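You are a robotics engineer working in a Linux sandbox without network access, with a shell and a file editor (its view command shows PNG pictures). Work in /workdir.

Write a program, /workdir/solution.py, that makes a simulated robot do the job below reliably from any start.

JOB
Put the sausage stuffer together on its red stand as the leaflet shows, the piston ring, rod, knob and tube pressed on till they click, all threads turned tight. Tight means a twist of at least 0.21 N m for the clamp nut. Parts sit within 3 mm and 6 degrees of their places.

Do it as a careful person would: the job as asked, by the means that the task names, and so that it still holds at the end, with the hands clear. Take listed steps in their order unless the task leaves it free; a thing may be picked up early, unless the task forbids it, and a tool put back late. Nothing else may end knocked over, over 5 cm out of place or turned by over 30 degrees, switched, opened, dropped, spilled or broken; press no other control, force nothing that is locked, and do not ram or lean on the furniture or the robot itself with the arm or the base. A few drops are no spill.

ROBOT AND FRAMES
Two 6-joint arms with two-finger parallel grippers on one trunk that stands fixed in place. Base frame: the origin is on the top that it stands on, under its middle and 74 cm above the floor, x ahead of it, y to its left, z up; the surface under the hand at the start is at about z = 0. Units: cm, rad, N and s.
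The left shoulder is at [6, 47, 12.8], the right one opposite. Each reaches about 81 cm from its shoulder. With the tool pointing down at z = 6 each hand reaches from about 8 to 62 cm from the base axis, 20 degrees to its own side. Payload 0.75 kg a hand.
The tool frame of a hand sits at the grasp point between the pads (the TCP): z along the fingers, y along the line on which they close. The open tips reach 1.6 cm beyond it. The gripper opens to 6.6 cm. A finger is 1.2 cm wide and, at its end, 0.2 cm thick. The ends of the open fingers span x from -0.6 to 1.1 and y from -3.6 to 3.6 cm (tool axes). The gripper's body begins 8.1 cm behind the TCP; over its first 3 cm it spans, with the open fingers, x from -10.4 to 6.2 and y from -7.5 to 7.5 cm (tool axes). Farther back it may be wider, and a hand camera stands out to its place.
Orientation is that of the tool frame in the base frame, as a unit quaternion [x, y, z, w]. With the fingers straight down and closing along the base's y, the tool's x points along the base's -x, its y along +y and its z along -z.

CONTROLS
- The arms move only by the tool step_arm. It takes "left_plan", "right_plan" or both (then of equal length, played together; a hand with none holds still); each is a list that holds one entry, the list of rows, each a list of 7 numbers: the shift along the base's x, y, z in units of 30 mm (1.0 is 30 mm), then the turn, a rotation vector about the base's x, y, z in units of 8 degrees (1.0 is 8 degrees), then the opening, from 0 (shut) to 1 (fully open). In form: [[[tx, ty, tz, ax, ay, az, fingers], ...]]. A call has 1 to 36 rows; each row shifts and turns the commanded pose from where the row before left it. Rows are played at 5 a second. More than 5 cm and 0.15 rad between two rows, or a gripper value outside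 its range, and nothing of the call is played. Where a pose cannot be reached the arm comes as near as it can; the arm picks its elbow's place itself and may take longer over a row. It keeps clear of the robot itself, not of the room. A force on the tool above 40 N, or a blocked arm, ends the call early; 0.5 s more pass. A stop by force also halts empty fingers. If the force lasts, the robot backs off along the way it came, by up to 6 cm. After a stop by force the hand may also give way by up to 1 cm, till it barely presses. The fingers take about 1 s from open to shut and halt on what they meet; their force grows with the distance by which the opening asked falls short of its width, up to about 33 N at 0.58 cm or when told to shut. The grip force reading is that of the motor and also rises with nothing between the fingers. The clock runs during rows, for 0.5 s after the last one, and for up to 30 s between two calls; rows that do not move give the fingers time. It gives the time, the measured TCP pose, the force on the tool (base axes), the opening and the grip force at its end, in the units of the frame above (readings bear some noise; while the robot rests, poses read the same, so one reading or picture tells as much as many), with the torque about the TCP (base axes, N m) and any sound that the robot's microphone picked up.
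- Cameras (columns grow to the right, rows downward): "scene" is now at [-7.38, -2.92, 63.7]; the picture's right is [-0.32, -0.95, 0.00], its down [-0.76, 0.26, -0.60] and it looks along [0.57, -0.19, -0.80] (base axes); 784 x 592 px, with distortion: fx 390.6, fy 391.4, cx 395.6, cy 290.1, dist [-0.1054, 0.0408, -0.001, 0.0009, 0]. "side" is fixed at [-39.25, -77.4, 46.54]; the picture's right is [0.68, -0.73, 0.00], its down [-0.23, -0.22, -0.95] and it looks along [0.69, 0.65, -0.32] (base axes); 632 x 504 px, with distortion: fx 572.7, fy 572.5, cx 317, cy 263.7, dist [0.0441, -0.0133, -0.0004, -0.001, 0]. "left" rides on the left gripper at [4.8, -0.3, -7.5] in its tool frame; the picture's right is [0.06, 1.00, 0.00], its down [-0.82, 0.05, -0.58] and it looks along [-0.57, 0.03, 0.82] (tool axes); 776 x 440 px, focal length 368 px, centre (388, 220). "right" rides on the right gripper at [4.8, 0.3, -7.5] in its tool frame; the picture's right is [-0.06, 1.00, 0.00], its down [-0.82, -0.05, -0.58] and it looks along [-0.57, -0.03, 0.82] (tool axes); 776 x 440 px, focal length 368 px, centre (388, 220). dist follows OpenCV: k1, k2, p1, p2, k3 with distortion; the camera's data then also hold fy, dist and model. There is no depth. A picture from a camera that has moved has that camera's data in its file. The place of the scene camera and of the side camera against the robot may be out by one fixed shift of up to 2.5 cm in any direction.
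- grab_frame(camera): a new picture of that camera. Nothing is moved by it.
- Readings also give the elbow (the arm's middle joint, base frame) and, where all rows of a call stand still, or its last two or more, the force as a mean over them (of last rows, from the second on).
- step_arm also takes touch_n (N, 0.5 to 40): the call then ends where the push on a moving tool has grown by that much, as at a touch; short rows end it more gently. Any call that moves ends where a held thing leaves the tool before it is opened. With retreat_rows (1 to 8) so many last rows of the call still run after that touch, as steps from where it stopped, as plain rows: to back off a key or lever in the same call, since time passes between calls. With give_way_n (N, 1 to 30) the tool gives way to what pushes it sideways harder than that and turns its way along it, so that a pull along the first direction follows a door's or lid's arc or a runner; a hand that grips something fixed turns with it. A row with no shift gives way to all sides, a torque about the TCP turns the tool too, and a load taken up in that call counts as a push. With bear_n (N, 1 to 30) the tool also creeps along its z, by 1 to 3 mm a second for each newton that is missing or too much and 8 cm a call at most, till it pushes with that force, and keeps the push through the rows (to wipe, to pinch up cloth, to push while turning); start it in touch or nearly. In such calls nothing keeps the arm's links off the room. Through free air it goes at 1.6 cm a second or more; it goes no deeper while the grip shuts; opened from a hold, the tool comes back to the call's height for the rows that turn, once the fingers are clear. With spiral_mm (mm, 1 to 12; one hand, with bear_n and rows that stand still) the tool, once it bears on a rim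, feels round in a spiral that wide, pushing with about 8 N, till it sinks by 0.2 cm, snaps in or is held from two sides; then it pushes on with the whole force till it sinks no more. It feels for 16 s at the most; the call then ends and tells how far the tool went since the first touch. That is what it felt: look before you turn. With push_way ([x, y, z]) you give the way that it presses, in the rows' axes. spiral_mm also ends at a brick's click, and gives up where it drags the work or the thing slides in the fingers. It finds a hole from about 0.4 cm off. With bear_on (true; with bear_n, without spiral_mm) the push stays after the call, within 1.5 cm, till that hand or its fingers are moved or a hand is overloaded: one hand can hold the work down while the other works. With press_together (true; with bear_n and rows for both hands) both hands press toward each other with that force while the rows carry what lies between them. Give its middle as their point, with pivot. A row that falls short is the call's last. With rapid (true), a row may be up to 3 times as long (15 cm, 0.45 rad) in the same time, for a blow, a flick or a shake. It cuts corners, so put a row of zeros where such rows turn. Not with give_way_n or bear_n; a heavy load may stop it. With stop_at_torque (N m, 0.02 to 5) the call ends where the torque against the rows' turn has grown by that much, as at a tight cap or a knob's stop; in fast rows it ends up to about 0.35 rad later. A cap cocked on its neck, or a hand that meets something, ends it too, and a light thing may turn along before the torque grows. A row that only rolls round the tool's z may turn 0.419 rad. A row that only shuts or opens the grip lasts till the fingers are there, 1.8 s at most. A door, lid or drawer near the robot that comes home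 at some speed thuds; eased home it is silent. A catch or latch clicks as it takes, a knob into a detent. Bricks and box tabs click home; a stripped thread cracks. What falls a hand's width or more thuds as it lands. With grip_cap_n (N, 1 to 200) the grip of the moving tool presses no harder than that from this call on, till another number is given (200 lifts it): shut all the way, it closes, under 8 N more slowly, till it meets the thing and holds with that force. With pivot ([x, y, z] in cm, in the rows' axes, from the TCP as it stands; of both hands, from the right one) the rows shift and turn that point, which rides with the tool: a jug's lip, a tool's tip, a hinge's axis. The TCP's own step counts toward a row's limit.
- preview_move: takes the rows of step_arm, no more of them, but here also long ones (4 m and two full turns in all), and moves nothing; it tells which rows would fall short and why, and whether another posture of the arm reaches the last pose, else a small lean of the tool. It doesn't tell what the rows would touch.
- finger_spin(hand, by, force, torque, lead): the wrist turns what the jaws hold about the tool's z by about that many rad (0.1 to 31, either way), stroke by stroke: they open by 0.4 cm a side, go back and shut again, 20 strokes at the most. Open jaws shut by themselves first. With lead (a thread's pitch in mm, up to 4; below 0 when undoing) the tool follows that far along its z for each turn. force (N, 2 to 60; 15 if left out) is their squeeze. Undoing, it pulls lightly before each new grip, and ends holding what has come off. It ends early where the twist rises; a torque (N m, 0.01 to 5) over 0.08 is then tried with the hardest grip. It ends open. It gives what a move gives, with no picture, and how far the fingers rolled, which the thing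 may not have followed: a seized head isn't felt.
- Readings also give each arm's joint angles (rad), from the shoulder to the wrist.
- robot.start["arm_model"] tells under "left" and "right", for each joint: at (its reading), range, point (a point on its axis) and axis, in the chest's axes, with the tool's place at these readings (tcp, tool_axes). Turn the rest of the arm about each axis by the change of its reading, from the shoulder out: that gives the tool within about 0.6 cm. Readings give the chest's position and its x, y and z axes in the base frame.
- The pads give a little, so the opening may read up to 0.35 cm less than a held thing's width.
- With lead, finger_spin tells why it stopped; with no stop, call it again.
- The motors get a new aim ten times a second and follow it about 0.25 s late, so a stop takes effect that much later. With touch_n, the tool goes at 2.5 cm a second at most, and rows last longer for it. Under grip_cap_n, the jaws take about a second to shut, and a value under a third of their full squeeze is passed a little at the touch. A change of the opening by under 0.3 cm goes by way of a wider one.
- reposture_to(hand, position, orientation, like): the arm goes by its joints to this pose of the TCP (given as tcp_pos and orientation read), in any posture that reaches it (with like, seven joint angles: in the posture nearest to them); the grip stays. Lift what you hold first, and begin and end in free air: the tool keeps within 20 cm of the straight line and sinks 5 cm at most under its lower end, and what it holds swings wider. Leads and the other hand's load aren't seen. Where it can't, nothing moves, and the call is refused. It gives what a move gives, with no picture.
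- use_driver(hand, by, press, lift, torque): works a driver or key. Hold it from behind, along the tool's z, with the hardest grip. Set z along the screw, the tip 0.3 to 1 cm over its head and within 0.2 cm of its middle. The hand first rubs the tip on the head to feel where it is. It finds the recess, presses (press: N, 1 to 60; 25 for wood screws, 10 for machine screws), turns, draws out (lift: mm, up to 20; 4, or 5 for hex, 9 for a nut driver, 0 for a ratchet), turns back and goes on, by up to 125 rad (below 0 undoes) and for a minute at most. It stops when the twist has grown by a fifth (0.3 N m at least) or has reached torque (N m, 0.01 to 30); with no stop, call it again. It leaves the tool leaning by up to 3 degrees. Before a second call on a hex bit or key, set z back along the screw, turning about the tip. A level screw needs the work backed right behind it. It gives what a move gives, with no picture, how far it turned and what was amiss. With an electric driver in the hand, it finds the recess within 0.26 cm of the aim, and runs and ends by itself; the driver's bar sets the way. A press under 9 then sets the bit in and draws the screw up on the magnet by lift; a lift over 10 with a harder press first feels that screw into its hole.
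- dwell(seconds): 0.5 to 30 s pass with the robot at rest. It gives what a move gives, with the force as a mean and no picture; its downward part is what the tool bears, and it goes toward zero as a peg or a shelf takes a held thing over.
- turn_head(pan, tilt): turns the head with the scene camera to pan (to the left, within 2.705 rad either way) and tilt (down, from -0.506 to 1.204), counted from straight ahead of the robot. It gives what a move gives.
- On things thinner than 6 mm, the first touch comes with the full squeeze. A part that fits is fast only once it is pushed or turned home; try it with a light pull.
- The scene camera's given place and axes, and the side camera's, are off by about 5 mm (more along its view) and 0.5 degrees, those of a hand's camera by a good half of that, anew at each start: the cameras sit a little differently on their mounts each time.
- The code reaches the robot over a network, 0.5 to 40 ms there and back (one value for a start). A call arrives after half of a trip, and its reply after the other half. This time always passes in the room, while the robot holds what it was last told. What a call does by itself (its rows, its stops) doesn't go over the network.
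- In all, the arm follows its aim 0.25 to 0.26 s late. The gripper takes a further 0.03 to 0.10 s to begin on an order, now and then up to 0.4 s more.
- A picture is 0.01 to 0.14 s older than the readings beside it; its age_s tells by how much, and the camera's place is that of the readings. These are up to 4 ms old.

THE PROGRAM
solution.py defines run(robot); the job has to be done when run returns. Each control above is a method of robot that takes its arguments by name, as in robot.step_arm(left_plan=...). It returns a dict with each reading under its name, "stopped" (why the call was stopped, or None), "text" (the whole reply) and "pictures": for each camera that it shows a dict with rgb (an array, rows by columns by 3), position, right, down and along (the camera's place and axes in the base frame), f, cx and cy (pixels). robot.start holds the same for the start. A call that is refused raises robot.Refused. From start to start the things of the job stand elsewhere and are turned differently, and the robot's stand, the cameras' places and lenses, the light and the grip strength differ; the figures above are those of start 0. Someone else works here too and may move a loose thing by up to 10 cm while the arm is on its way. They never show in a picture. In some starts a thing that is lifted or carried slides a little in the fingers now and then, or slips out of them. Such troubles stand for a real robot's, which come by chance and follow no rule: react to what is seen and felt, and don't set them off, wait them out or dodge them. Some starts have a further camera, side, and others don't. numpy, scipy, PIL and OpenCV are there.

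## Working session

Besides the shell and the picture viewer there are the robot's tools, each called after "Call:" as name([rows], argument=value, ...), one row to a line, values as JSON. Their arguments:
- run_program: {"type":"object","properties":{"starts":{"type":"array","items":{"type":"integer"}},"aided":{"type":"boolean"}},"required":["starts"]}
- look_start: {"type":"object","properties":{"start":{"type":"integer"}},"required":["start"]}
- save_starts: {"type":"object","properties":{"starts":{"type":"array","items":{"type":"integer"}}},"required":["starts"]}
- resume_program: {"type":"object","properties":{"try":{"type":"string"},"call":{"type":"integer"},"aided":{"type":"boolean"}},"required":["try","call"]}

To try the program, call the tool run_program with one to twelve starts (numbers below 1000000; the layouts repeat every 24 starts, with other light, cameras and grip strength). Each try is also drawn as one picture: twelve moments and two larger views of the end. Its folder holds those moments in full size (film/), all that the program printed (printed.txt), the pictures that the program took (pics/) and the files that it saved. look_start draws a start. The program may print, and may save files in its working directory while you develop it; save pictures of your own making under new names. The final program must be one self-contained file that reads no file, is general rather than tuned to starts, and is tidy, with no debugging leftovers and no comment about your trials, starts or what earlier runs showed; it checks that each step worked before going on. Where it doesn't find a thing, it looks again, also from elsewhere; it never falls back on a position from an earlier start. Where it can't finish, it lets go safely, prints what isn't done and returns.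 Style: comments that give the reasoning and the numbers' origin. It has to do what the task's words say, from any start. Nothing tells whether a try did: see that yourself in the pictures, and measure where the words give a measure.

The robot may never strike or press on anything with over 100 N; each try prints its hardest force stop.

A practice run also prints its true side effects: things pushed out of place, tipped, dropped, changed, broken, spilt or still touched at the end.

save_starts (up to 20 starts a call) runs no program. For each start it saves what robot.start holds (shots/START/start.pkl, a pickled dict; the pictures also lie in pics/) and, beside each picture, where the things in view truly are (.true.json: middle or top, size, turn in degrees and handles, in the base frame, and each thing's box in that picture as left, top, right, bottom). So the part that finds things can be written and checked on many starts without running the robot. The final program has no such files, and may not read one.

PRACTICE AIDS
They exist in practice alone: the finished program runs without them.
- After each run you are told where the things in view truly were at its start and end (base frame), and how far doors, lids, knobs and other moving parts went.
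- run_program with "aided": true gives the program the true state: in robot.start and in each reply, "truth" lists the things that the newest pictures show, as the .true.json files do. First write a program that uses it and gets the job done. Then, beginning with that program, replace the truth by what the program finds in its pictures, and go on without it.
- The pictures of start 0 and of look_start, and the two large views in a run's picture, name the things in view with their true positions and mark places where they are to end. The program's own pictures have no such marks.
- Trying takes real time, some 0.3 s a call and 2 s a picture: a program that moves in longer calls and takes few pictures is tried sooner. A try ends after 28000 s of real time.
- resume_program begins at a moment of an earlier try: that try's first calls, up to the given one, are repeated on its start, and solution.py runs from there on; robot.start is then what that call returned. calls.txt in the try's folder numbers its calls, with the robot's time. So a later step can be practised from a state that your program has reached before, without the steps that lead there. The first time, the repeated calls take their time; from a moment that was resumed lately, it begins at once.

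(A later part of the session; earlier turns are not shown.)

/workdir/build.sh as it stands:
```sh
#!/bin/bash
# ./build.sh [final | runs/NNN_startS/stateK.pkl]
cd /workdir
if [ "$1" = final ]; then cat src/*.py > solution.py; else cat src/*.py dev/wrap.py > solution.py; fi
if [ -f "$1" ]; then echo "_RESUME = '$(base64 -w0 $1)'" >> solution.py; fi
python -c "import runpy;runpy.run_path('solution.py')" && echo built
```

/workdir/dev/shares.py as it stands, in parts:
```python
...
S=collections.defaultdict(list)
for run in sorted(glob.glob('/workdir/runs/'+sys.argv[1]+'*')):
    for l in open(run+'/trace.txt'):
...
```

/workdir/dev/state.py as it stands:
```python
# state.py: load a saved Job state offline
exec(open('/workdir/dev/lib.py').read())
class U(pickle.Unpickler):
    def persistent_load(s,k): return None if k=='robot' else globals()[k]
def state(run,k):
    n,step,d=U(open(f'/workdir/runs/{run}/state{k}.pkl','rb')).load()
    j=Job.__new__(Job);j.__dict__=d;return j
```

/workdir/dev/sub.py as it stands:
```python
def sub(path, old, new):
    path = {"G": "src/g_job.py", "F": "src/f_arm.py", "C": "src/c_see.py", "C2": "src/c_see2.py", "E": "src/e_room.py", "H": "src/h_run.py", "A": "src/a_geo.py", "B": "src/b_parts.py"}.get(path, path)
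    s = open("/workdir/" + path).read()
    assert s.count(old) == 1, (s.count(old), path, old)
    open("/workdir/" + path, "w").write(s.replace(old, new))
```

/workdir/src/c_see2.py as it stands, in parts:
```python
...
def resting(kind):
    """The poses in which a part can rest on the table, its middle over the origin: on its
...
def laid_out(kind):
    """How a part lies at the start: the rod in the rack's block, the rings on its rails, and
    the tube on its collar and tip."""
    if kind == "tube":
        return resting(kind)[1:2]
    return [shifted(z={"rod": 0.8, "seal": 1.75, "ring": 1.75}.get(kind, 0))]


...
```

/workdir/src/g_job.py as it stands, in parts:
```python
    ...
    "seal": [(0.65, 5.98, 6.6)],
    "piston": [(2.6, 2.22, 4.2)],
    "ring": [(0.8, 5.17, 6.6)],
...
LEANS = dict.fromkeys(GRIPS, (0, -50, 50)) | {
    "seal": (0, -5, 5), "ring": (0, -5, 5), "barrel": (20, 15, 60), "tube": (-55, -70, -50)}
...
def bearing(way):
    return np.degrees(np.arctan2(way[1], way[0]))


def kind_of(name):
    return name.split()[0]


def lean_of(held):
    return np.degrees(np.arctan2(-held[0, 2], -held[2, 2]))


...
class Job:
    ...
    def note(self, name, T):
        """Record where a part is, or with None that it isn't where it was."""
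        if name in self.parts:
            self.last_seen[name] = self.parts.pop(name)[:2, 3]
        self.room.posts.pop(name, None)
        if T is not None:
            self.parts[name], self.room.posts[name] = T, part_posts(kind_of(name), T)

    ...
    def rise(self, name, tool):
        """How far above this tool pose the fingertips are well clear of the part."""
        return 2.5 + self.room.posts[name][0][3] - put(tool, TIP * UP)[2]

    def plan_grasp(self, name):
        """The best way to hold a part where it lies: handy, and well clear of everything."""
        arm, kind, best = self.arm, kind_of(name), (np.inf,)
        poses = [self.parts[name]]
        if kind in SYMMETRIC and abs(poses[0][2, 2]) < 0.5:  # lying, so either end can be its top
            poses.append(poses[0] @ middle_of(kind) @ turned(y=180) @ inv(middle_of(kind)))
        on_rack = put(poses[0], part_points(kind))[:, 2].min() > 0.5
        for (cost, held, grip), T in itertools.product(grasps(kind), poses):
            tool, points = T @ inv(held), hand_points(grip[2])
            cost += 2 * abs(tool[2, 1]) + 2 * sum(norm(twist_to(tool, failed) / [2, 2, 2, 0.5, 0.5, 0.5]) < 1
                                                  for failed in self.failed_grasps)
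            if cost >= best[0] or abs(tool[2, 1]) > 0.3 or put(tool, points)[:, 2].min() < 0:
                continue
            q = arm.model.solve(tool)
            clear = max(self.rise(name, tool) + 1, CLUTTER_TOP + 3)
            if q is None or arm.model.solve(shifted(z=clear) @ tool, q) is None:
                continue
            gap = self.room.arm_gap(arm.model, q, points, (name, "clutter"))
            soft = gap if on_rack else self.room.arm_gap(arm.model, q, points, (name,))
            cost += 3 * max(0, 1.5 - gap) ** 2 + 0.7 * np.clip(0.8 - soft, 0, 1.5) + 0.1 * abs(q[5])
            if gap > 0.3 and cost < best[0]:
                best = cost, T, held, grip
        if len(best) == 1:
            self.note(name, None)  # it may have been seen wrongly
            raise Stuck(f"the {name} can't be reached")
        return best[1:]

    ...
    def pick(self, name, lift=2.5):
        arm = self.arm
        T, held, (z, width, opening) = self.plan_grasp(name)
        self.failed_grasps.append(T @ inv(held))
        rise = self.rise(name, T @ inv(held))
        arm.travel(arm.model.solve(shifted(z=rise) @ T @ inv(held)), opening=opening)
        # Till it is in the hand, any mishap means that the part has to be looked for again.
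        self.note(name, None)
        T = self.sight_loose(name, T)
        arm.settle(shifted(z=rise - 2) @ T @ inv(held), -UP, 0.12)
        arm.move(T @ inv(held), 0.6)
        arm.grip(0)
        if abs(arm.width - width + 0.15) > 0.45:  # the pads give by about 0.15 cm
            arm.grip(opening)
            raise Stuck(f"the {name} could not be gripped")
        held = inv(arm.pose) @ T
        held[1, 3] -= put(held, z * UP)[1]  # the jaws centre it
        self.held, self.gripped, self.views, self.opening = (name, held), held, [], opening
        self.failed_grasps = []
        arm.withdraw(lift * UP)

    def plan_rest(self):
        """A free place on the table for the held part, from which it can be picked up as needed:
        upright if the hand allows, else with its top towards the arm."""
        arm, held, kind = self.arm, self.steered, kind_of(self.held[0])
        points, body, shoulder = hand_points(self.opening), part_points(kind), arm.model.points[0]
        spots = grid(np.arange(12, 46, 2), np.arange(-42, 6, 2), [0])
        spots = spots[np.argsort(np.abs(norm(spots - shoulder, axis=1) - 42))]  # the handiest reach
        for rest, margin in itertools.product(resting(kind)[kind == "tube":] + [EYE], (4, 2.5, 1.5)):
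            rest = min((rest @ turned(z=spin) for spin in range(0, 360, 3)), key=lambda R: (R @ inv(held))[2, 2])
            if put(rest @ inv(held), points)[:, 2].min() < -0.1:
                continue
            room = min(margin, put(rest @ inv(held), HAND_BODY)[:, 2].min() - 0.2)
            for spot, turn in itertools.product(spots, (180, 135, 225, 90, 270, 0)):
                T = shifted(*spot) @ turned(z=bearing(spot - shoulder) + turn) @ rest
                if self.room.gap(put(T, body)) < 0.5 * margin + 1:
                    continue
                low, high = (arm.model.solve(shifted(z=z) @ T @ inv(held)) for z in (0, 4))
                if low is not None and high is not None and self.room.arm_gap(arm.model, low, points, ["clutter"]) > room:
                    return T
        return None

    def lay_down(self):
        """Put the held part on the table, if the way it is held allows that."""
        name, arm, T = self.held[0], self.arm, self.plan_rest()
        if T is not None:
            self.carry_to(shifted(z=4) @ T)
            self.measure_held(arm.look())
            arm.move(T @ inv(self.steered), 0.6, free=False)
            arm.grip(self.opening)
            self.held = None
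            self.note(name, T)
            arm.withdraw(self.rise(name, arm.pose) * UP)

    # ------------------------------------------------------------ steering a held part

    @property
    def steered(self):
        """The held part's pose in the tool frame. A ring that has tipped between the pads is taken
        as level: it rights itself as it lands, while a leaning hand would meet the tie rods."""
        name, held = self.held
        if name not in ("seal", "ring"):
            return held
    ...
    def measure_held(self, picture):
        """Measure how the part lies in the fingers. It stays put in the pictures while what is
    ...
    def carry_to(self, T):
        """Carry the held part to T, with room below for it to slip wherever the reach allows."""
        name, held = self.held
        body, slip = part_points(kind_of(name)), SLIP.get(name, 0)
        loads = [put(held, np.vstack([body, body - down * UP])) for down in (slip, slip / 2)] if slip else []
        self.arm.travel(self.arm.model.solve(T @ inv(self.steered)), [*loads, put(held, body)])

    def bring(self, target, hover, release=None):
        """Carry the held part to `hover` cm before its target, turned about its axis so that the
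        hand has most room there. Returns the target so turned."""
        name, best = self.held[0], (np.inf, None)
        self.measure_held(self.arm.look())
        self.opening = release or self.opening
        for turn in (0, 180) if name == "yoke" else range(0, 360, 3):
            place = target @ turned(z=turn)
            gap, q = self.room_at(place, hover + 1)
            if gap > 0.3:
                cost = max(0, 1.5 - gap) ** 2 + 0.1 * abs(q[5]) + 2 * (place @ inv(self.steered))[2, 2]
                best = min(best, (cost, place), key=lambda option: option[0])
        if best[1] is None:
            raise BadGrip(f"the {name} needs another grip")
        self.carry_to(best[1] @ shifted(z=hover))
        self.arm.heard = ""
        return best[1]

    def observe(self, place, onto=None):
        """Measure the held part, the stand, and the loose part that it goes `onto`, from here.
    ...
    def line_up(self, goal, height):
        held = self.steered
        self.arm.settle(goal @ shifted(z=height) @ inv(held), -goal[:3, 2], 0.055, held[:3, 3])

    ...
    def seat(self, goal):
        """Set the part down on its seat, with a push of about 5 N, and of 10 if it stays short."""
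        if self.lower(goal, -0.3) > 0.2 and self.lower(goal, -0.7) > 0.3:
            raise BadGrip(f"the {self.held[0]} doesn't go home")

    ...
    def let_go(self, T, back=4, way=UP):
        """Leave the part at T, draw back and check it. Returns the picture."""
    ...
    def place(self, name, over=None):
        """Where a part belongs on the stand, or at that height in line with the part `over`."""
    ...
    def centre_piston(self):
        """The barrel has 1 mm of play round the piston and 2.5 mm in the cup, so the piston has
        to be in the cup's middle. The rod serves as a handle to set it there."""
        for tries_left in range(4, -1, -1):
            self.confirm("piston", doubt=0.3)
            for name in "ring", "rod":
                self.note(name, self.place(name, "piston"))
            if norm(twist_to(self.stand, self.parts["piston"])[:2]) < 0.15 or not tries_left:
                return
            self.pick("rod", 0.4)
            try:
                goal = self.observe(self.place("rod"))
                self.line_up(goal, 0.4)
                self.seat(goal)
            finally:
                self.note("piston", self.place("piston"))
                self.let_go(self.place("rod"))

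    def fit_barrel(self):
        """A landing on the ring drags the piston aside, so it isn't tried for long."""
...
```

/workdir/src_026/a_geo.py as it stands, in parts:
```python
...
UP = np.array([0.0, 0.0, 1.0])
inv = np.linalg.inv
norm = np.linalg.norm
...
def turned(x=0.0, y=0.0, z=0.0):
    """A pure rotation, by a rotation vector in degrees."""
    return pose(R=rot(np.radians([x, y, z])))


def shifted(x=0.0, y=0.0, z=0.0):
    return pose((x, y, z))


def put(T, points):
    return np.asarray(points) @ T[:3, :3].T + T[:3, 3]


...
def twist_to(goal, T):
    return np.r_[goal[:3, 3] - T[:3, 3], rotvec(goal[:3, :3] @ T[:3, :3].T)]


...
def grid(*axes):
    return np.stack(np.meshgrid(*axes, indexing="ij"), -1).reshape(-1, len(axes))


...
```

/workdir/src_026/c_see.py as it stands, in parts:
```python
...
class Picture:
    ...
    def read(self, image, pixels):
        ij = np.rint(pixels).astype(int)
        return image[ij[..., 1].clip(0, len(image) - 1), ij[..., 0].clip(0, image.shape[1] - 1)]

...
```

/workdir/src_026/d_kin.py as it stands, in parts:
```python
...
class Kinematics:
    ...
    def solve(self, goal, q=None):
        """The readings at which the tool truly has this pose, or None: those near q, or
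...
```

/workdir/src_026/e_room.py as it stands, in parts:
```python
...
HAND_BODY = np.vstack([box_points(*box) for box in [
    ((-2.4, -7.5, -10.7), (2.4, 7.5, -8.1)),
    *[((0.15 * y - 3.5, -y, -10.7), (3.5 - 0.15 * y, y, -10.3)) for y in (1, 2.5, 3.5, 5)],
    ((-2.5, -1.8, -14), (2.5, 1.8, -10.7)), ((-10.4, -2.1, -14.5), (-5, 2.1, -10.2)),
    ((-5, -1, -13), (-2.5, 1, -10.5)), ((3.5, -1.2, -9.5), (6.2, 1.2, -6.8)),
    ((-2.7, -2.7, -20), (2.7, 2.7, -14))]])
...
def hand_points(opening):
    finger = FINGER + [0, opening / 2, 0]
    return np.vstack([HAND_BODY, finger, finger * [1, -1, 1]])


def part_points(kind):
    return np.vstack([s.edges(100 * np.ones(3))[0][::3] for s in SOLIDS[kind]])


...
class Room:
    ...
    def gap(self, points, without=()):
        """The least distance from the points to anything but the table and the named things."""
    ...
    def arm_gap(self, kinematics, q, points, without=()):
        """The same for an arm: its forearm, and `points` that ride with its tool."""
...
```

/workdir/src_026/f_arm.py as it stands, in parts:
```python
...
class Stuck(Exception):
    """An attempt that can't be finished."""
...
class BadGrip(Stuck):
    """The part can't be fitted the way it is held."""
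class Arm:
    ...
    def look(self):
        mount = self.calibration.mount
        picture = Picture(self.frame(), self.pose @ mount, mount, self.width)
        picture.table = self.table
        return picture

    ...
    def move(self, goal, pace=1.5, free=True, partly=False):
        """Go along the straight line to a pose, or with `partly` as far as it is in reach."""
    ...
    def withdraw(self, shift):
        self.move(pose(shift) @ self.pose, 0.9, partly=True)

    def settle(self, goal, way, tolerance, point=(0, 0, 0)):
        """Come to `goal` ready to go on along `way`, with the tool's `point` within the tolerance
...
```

```bash
cd /workdir && python - <<'E'
exec(open('/workdir/dev/sub.py').read())
sub("G",'''        arm.settle(shifted(z=rise - 2) @ T @ inv(held), -UP, 0.12)
        arm.move(T @ inv(held), 0.6)
''','''        for _ in range(3):  # one descent in twenty ends too far off for a low rim
            arm.settle(shifted(z=rise - 2) @ T @ inv(held), -UP, 0.12)
            arm.move(T @ inv(held), 0.6)
            if norm(twist_to(T @ inv(held), arm.pose)[:3]) < 0.25:
                break
''')
sub("G",'''            self.pick("rod", 0.4)
            try:
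                goal = self.observe(self.place("rod"))
                self.line_up(goal, 0.4)
                self.seat(goal)
            finally:
                self.note("piston", self.place("piston"))
                self.let_go(self.place("rod"))
''','''            try:
                self.pick("rod", 0.4)
                goal = self.observe(self.place("rod"))
                self.line_up(goal, 0.4)
                self.seat(goal)
            finally:
                if self.held:
                    self.note("piston", self.place("piston"))
                    self.let_go(self.place("rod"))
''')
E
cat > dev/exp_drop_data.py <<'E'
def _PLAN(dice): return [n for n in _ORDER if dice.random() < 0.45]
_att = Job.attempt
def _att3(self, step, *args):
    r = _att(self, step, *args)
    if not r: print("FAILED", step, args)
    return r
Job.attempt = _att3
_hunt3 = Job.hunt
def _hunt4(self, name):
    if _X.get("lost", []).count(name) >= 2: raise Stuck("given up")
    try: _hunt3(self, name)
    except Stuck: _X.setdefault("lost", []).append(name); raise
Job.hunt = _hunt4
E
cat > /tmp/t8.py <<'E'
exec(open('/workdir/dev/state.py').read())
import time
j=state('025_start103',2)
for n in list(j.parts): j.note(n,None)
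j.room.posts['clutter']=[]
for kind in 'nut','bush','knob','piston','tube','barrel','rod':
    for rest in resting(kind):
        out=[]
        for spot,h in ((20,-10),0),((20,-35),100),((42,-35),200),((40,0),300),((12,-22),45),((25,10),170):
            name=kind;j.failed_grasps=[];j.note(name,shifted(*spot)@turned(z=h)@rest)
            try:
                T,held,grip=j.plan_grasp(name);l=lean_of(held);tool=T@inv(held)
                j.held=(name,held);j.opening=grip[2];j.note(name,None)
                lo,hi=LEANS[kind][1:]
                if lo-10<l<hi+10: out.append(f"{l:.0f}ok")
                else:
                    R=j.plan_rest();out.append(f"{l:.0f}>"+('None' if R is None else f"{np.degrees(np.arccos(R[2,2])):.0f}"))
                j.held=None
            except Stuck as e: out.append('X')
        print(kind,f"tilt {np.degrees(np.arccos(np.clip(rest[2,2],-1,1))):.0f}",out,flush=True)
E
python /tmp/t8.py
```

```text
nut tilt 0 ['0ok', '0ok', '0ok', '10ok', '0ok', '10ok']
nut tilt 43 ['-30ok', '0ok', '-15ok', '-5ok', '0ok', '5ok']
nut tilt 90 ['-80>43', '45ok', '45ok', '-50ok', '-40ok', '45ok']
nut tilt 180 ['X', 'X', 'X', 'X', 'X', 'X']
bush tilt 0 ['0ok', '0ok', '0ok', '5ok', '0ok', '10ok']
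bush tilt 62 ['-50ok', '15ok', '-35ok', '-25ok', '-10ok', '-10ok']
bush tilt 90 ['-80>62', '45ok', '-40ok', '-40ok', '-40ok', '-40ok']
bush tilt 180 ['X', 'X', 'X', 'X', 'X', 'X']
knob tilt 0 ['0ok', '0ok', '0ok', '5ok', '0ok', '10ok']
knob tilt 63 ['-45ok', '-5ok', '-35ok', '-20ok', '-5ok', '-10ok']
knob tilt 90 ['-75>63', '-35ok', '-35ok', '-35ok', '-35ok', '-35ok']
knob tilt 177 ['135>90', '135>90', '135>90', '-135>90', '135>90', '-135>90']
piston tilt 0 ['0ok', '0ok', '0ok', '5ok', '0ok', '10ok']
piston tilt 120 ['110>120', '75>120', '80>120', '95>120', '80>120', '80>120']
piston tilt 180 ['X', 'X', 'X', 'X', 'X', 'X']
tube tilt 0 ['-55ok', '-55ok', '-55ok', '-55ok', '-55ok', '-55ok']
tube tilt 95 ['-65ok', '-55ok', '-65ok', '-55ok', '-55ok', '-55ok']
barrel tilt 0 ['20ok', '20ok', '20ok', '20ok', '20ok', '20ok']
barrel tilt 90 ['45ok', '40ok', '40ok', '60ok', '45ok', '40ok']
rod tilt 90 ['-80>90', '80>90', '-80>90', '80>90', '80>90', 'X']
```

```bash
cd /workdir && python - <<'E'
exec(open('/workdir/dev/sub.py').read())
sub("G",'''    "piston": [(2.6, 2.22, 4.2)],''','''    "piston": [(2.6, 2.22, 4.2), (0.45, 5.22, 6.6)],''')
sub("G",'''            tool, points = T @ inv(held), hand_points(grip[2])
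            cost += 2 * abs(tool[2, 1]) + 2 * sum(norm(twist_to(tool, failed) / [2, 2, 2, 0.5, 0.5, 0.5]) < 1
                                                  for failed in self.failed_grasps)
            if cost >= best[0] or abs(tool[2, 1]) > 0.3 or put(tool, points)[:, 2].min() < 0:
                continue
''','''            tool, points = T @ inv(held), hand_points(grip[2])
            sunk = max(-put(tool, points)[:, 2].min(), 0)  # a part that lies low is gripped that much higher
            tool = shifted(z=sunk) @ tool
            cost += 2 * abs(tool[2, 1]) + 3 * sunk + 2 * sum(
                norm(twist_to(tool, failed) / [2, 2, 2, 0.5, 0.5, 0.5]) < 1 for failed in self.failed_grasps)
            if cost >= best[0] or abs(tool[2, 1]) > 0.3 or sunk > 0.55:
                continue
''')
sub("G","best = cost, T, held, grip","best = cost, T, inv(tool) @ T, grip")
s=open('src/g_job.py').read()
a=s.index("    def plan_rest(self)");b=s.index("    # ------------------------------------------------------------ steering")
s=s[:a]+'''    def plan_rest(self):
        """A free place on the table for the held part, from which it can be picked up as needed:
        the tube lying, the others as upright as the hand allows, their top towards the arm."""
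        arm, held, kind = self.arm, self.steered, kind_of(self.held[0])
        points, body, shoulder = hand_points(self.opening), part_points(kind), arm.model.points[0]
        spots = grid(np.arange(12, 46, 2), np.arange(-42, 6, 2), [0])
        spots = spots[np.argsort(np.abs(norm(spots - shoulder, axis=1) - 42))]  # the handiest reach
        rests = laid_out(kind) * (kind == "tube") + [turned(y=tilt) for tilt in range(0, 130, 10)]
        for rest, margin in itertools.product(rests, (4, 2.5, 1.5)):
            rest = min((rest @ turned(z=spin) for spin in range(0, 360, 3)), key=lambda R: (R @ inv(held))[2, 2])
            rest = shifted(z=-put(rest, np.vstack([body, put(inv(held), points[len(HAND_BODY):])]))[:, 2].min()) @ rest
            room = min(margin, put(rest @ inv(held), HAND_BODY)[:, 2].min() - 0.2)
            if room < 0.5:
                continue
            for spot, turn in itertools.product(spots, (180, 135, 225, 90, 270, 0)):
                T = shifted(*spot) @ turned(z=bearing(spot - shoulder) + turn) @ rest
                if self.room.gap(put(T, body)) < 0.5 * margin + 1:
                    continue
                low, high = (arm.model.solve(shifted(z=z) @ T @ inv(held)) for z in (0, 4))
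                if low is not None and high is not None and self.room.arm_gap(arm.model, low, points) > room:
                    return T
        return None

    def lay_down(self):
        """Put the held part on the table, if the way it is held allows that."""
        name, arm, T = self.held[0], self.arm, self.plan_rest()
        if T is not None:
            self.carry_to(shifted(z=4) @ T)
            self.measure_held(arm.look())
            arm.move(T @ inv(self.steered), 0.6, free=False)
            arm.grip(self.opening)
            self.held = None
            self.note(name, T)
            arm.withdraw(self.rise(name, arm.pose) * UP)
            if name != "tube" and T[2, 2] < 0.99:  # it has toppled, one way or the other
                self.note(name, None)

'''+s[b:]
open('src/g_job.py','w').write(s)
sub("G",'''        self.opening = release or self.opening
        for turn''','''        if release and release < self.arm.width:
            raise BadGrip(f"the {name} is held by its wide end")
        self.opening = release or self.opening
        for turn''')
s=open('/tmp/t8.py').read()
s=s.replace("for n in list(j.parts): j.note(n,None)\nj.room.posts['clutter']=[]\n","for n in sys.argv[2].split(','): j.note(n,None)\n").replace("'025_start103'","sys.argv[1]").replace("R=j.plan_rest();","t0=time.time();R=j.plan_rest();").replace('''f"{np.degrees(np.arccos(R[2,2])):.0f}"))''','''f"{np.degrees(np.arccos(R[2,2])):.0f}({time.time()-t0:.0f}s)"))''')
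s=s.replace("name=kind;","name=kind;j.note(name,None)\n            if j.room.gap(put(shifted(*spot)@turned(z=h)@rest,part_points(kind)))<0.3: out.append('-');continue\n            ")
s=s.replace("((20,-10),0),((20,-35),100),((42,-35),200),((40,0),300),((12,-22),45),((25,10),170)","[(d.uniform([12,-40],[46,8]),d.uniform(0,360)) for d in [np.random.default_rng(i) for i in range(10)]]")
open('/tmp/t8.py','w').write(s)
E
python /tmp/t8.py 025_start103 seal,ring,piston,rod,barrel | sed "s/'//g;s/,//g"
```

```text
nut tilt 0 [- 0ok - 0ok 0ok - - 5ok 0ok -]
nut tilt 43 [- 45ok - 10ok -35ok - - -35ok 35ok -]
nut tilt 90 [- 95>40(0s) - 60>10(0s) -80>30(0s) - - -85>40(0s) 90>40(0s) -]
nut tilt 180 [- 135>80(0s) - 135>80(0s) X - - 135>80(0s) 135>80(0s) -]
bush tilt 0 [- 0ok - 0ok 0ok 0ok - 0ok 0ok -]
bush tilt 62 [- 65>10(0s) - 30ok 65>10(0s) -25ok - -10ok 65>10(0s) -]
bush tilt 90 [- 95>40(0s) - 60>10(0s) -80>30(0s) -45ok - -50ok 90>30(0s) -]
bush tilt 180 [- -135>90(0s) - -130>90(0s) X -135>90(0s) - -135>90(0s) -135>90(0s) -]
knob tilt 0 [- 0ok - 0ok - 0ok - 0ok 0ok -]
knob tilt 63 [- 65>10(0s) - 30ok - -25ok - -5ok 65>10(0s) -]
knob tilt 90 [- 95>40(0s) - 50ok - -45ok - -35ok 90>30(0s) -]
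knob tilt 177 [- -135>90(0s) - -135>90(0s) - 135>80(0s) - -135>90(0s) 135>80(0s) -]
piston tilt 0 [- 0ok - - - 0ok - 0ok 0ok -]
piston tilt 120 [- 120>60(0s) - - - -85>40(0s) - -110>60(0s) 120>60(0s) -]
piston tilt 180 [- -120>70(0s) - 130>70(0s) - -120>70(0s) - -120>70(0s) -120>70(0s) -]
tube tilt 0 [-55ok -55ok - -55ok - -55ok - -55ok -55ok -55ok]
tube tilt 95 [-60ok -85>95(0s) - - - -55ok - -55ok -70ok -60ok]
barrel tilt 0 [20ok 20ok - - 20ok 20ok - 20ok 20ok 20ok]
barrel tilt 90 [40ok 40ok 50ok - - 40ok - 60ok 75>0(0s) 55ok]
rod tilt 90 [-40ok -50ok - - - -75>0(3s) - 95>0(2s) -50ok -]
```

```bash
cd /workdir && ./build.sh && cat dev/exp_drop.py dev/exp_drop_data.py >> solution.py && python -c "import runpy;runpy.run_path('solution.py')" && echo ok
```

```text
built
ok
```

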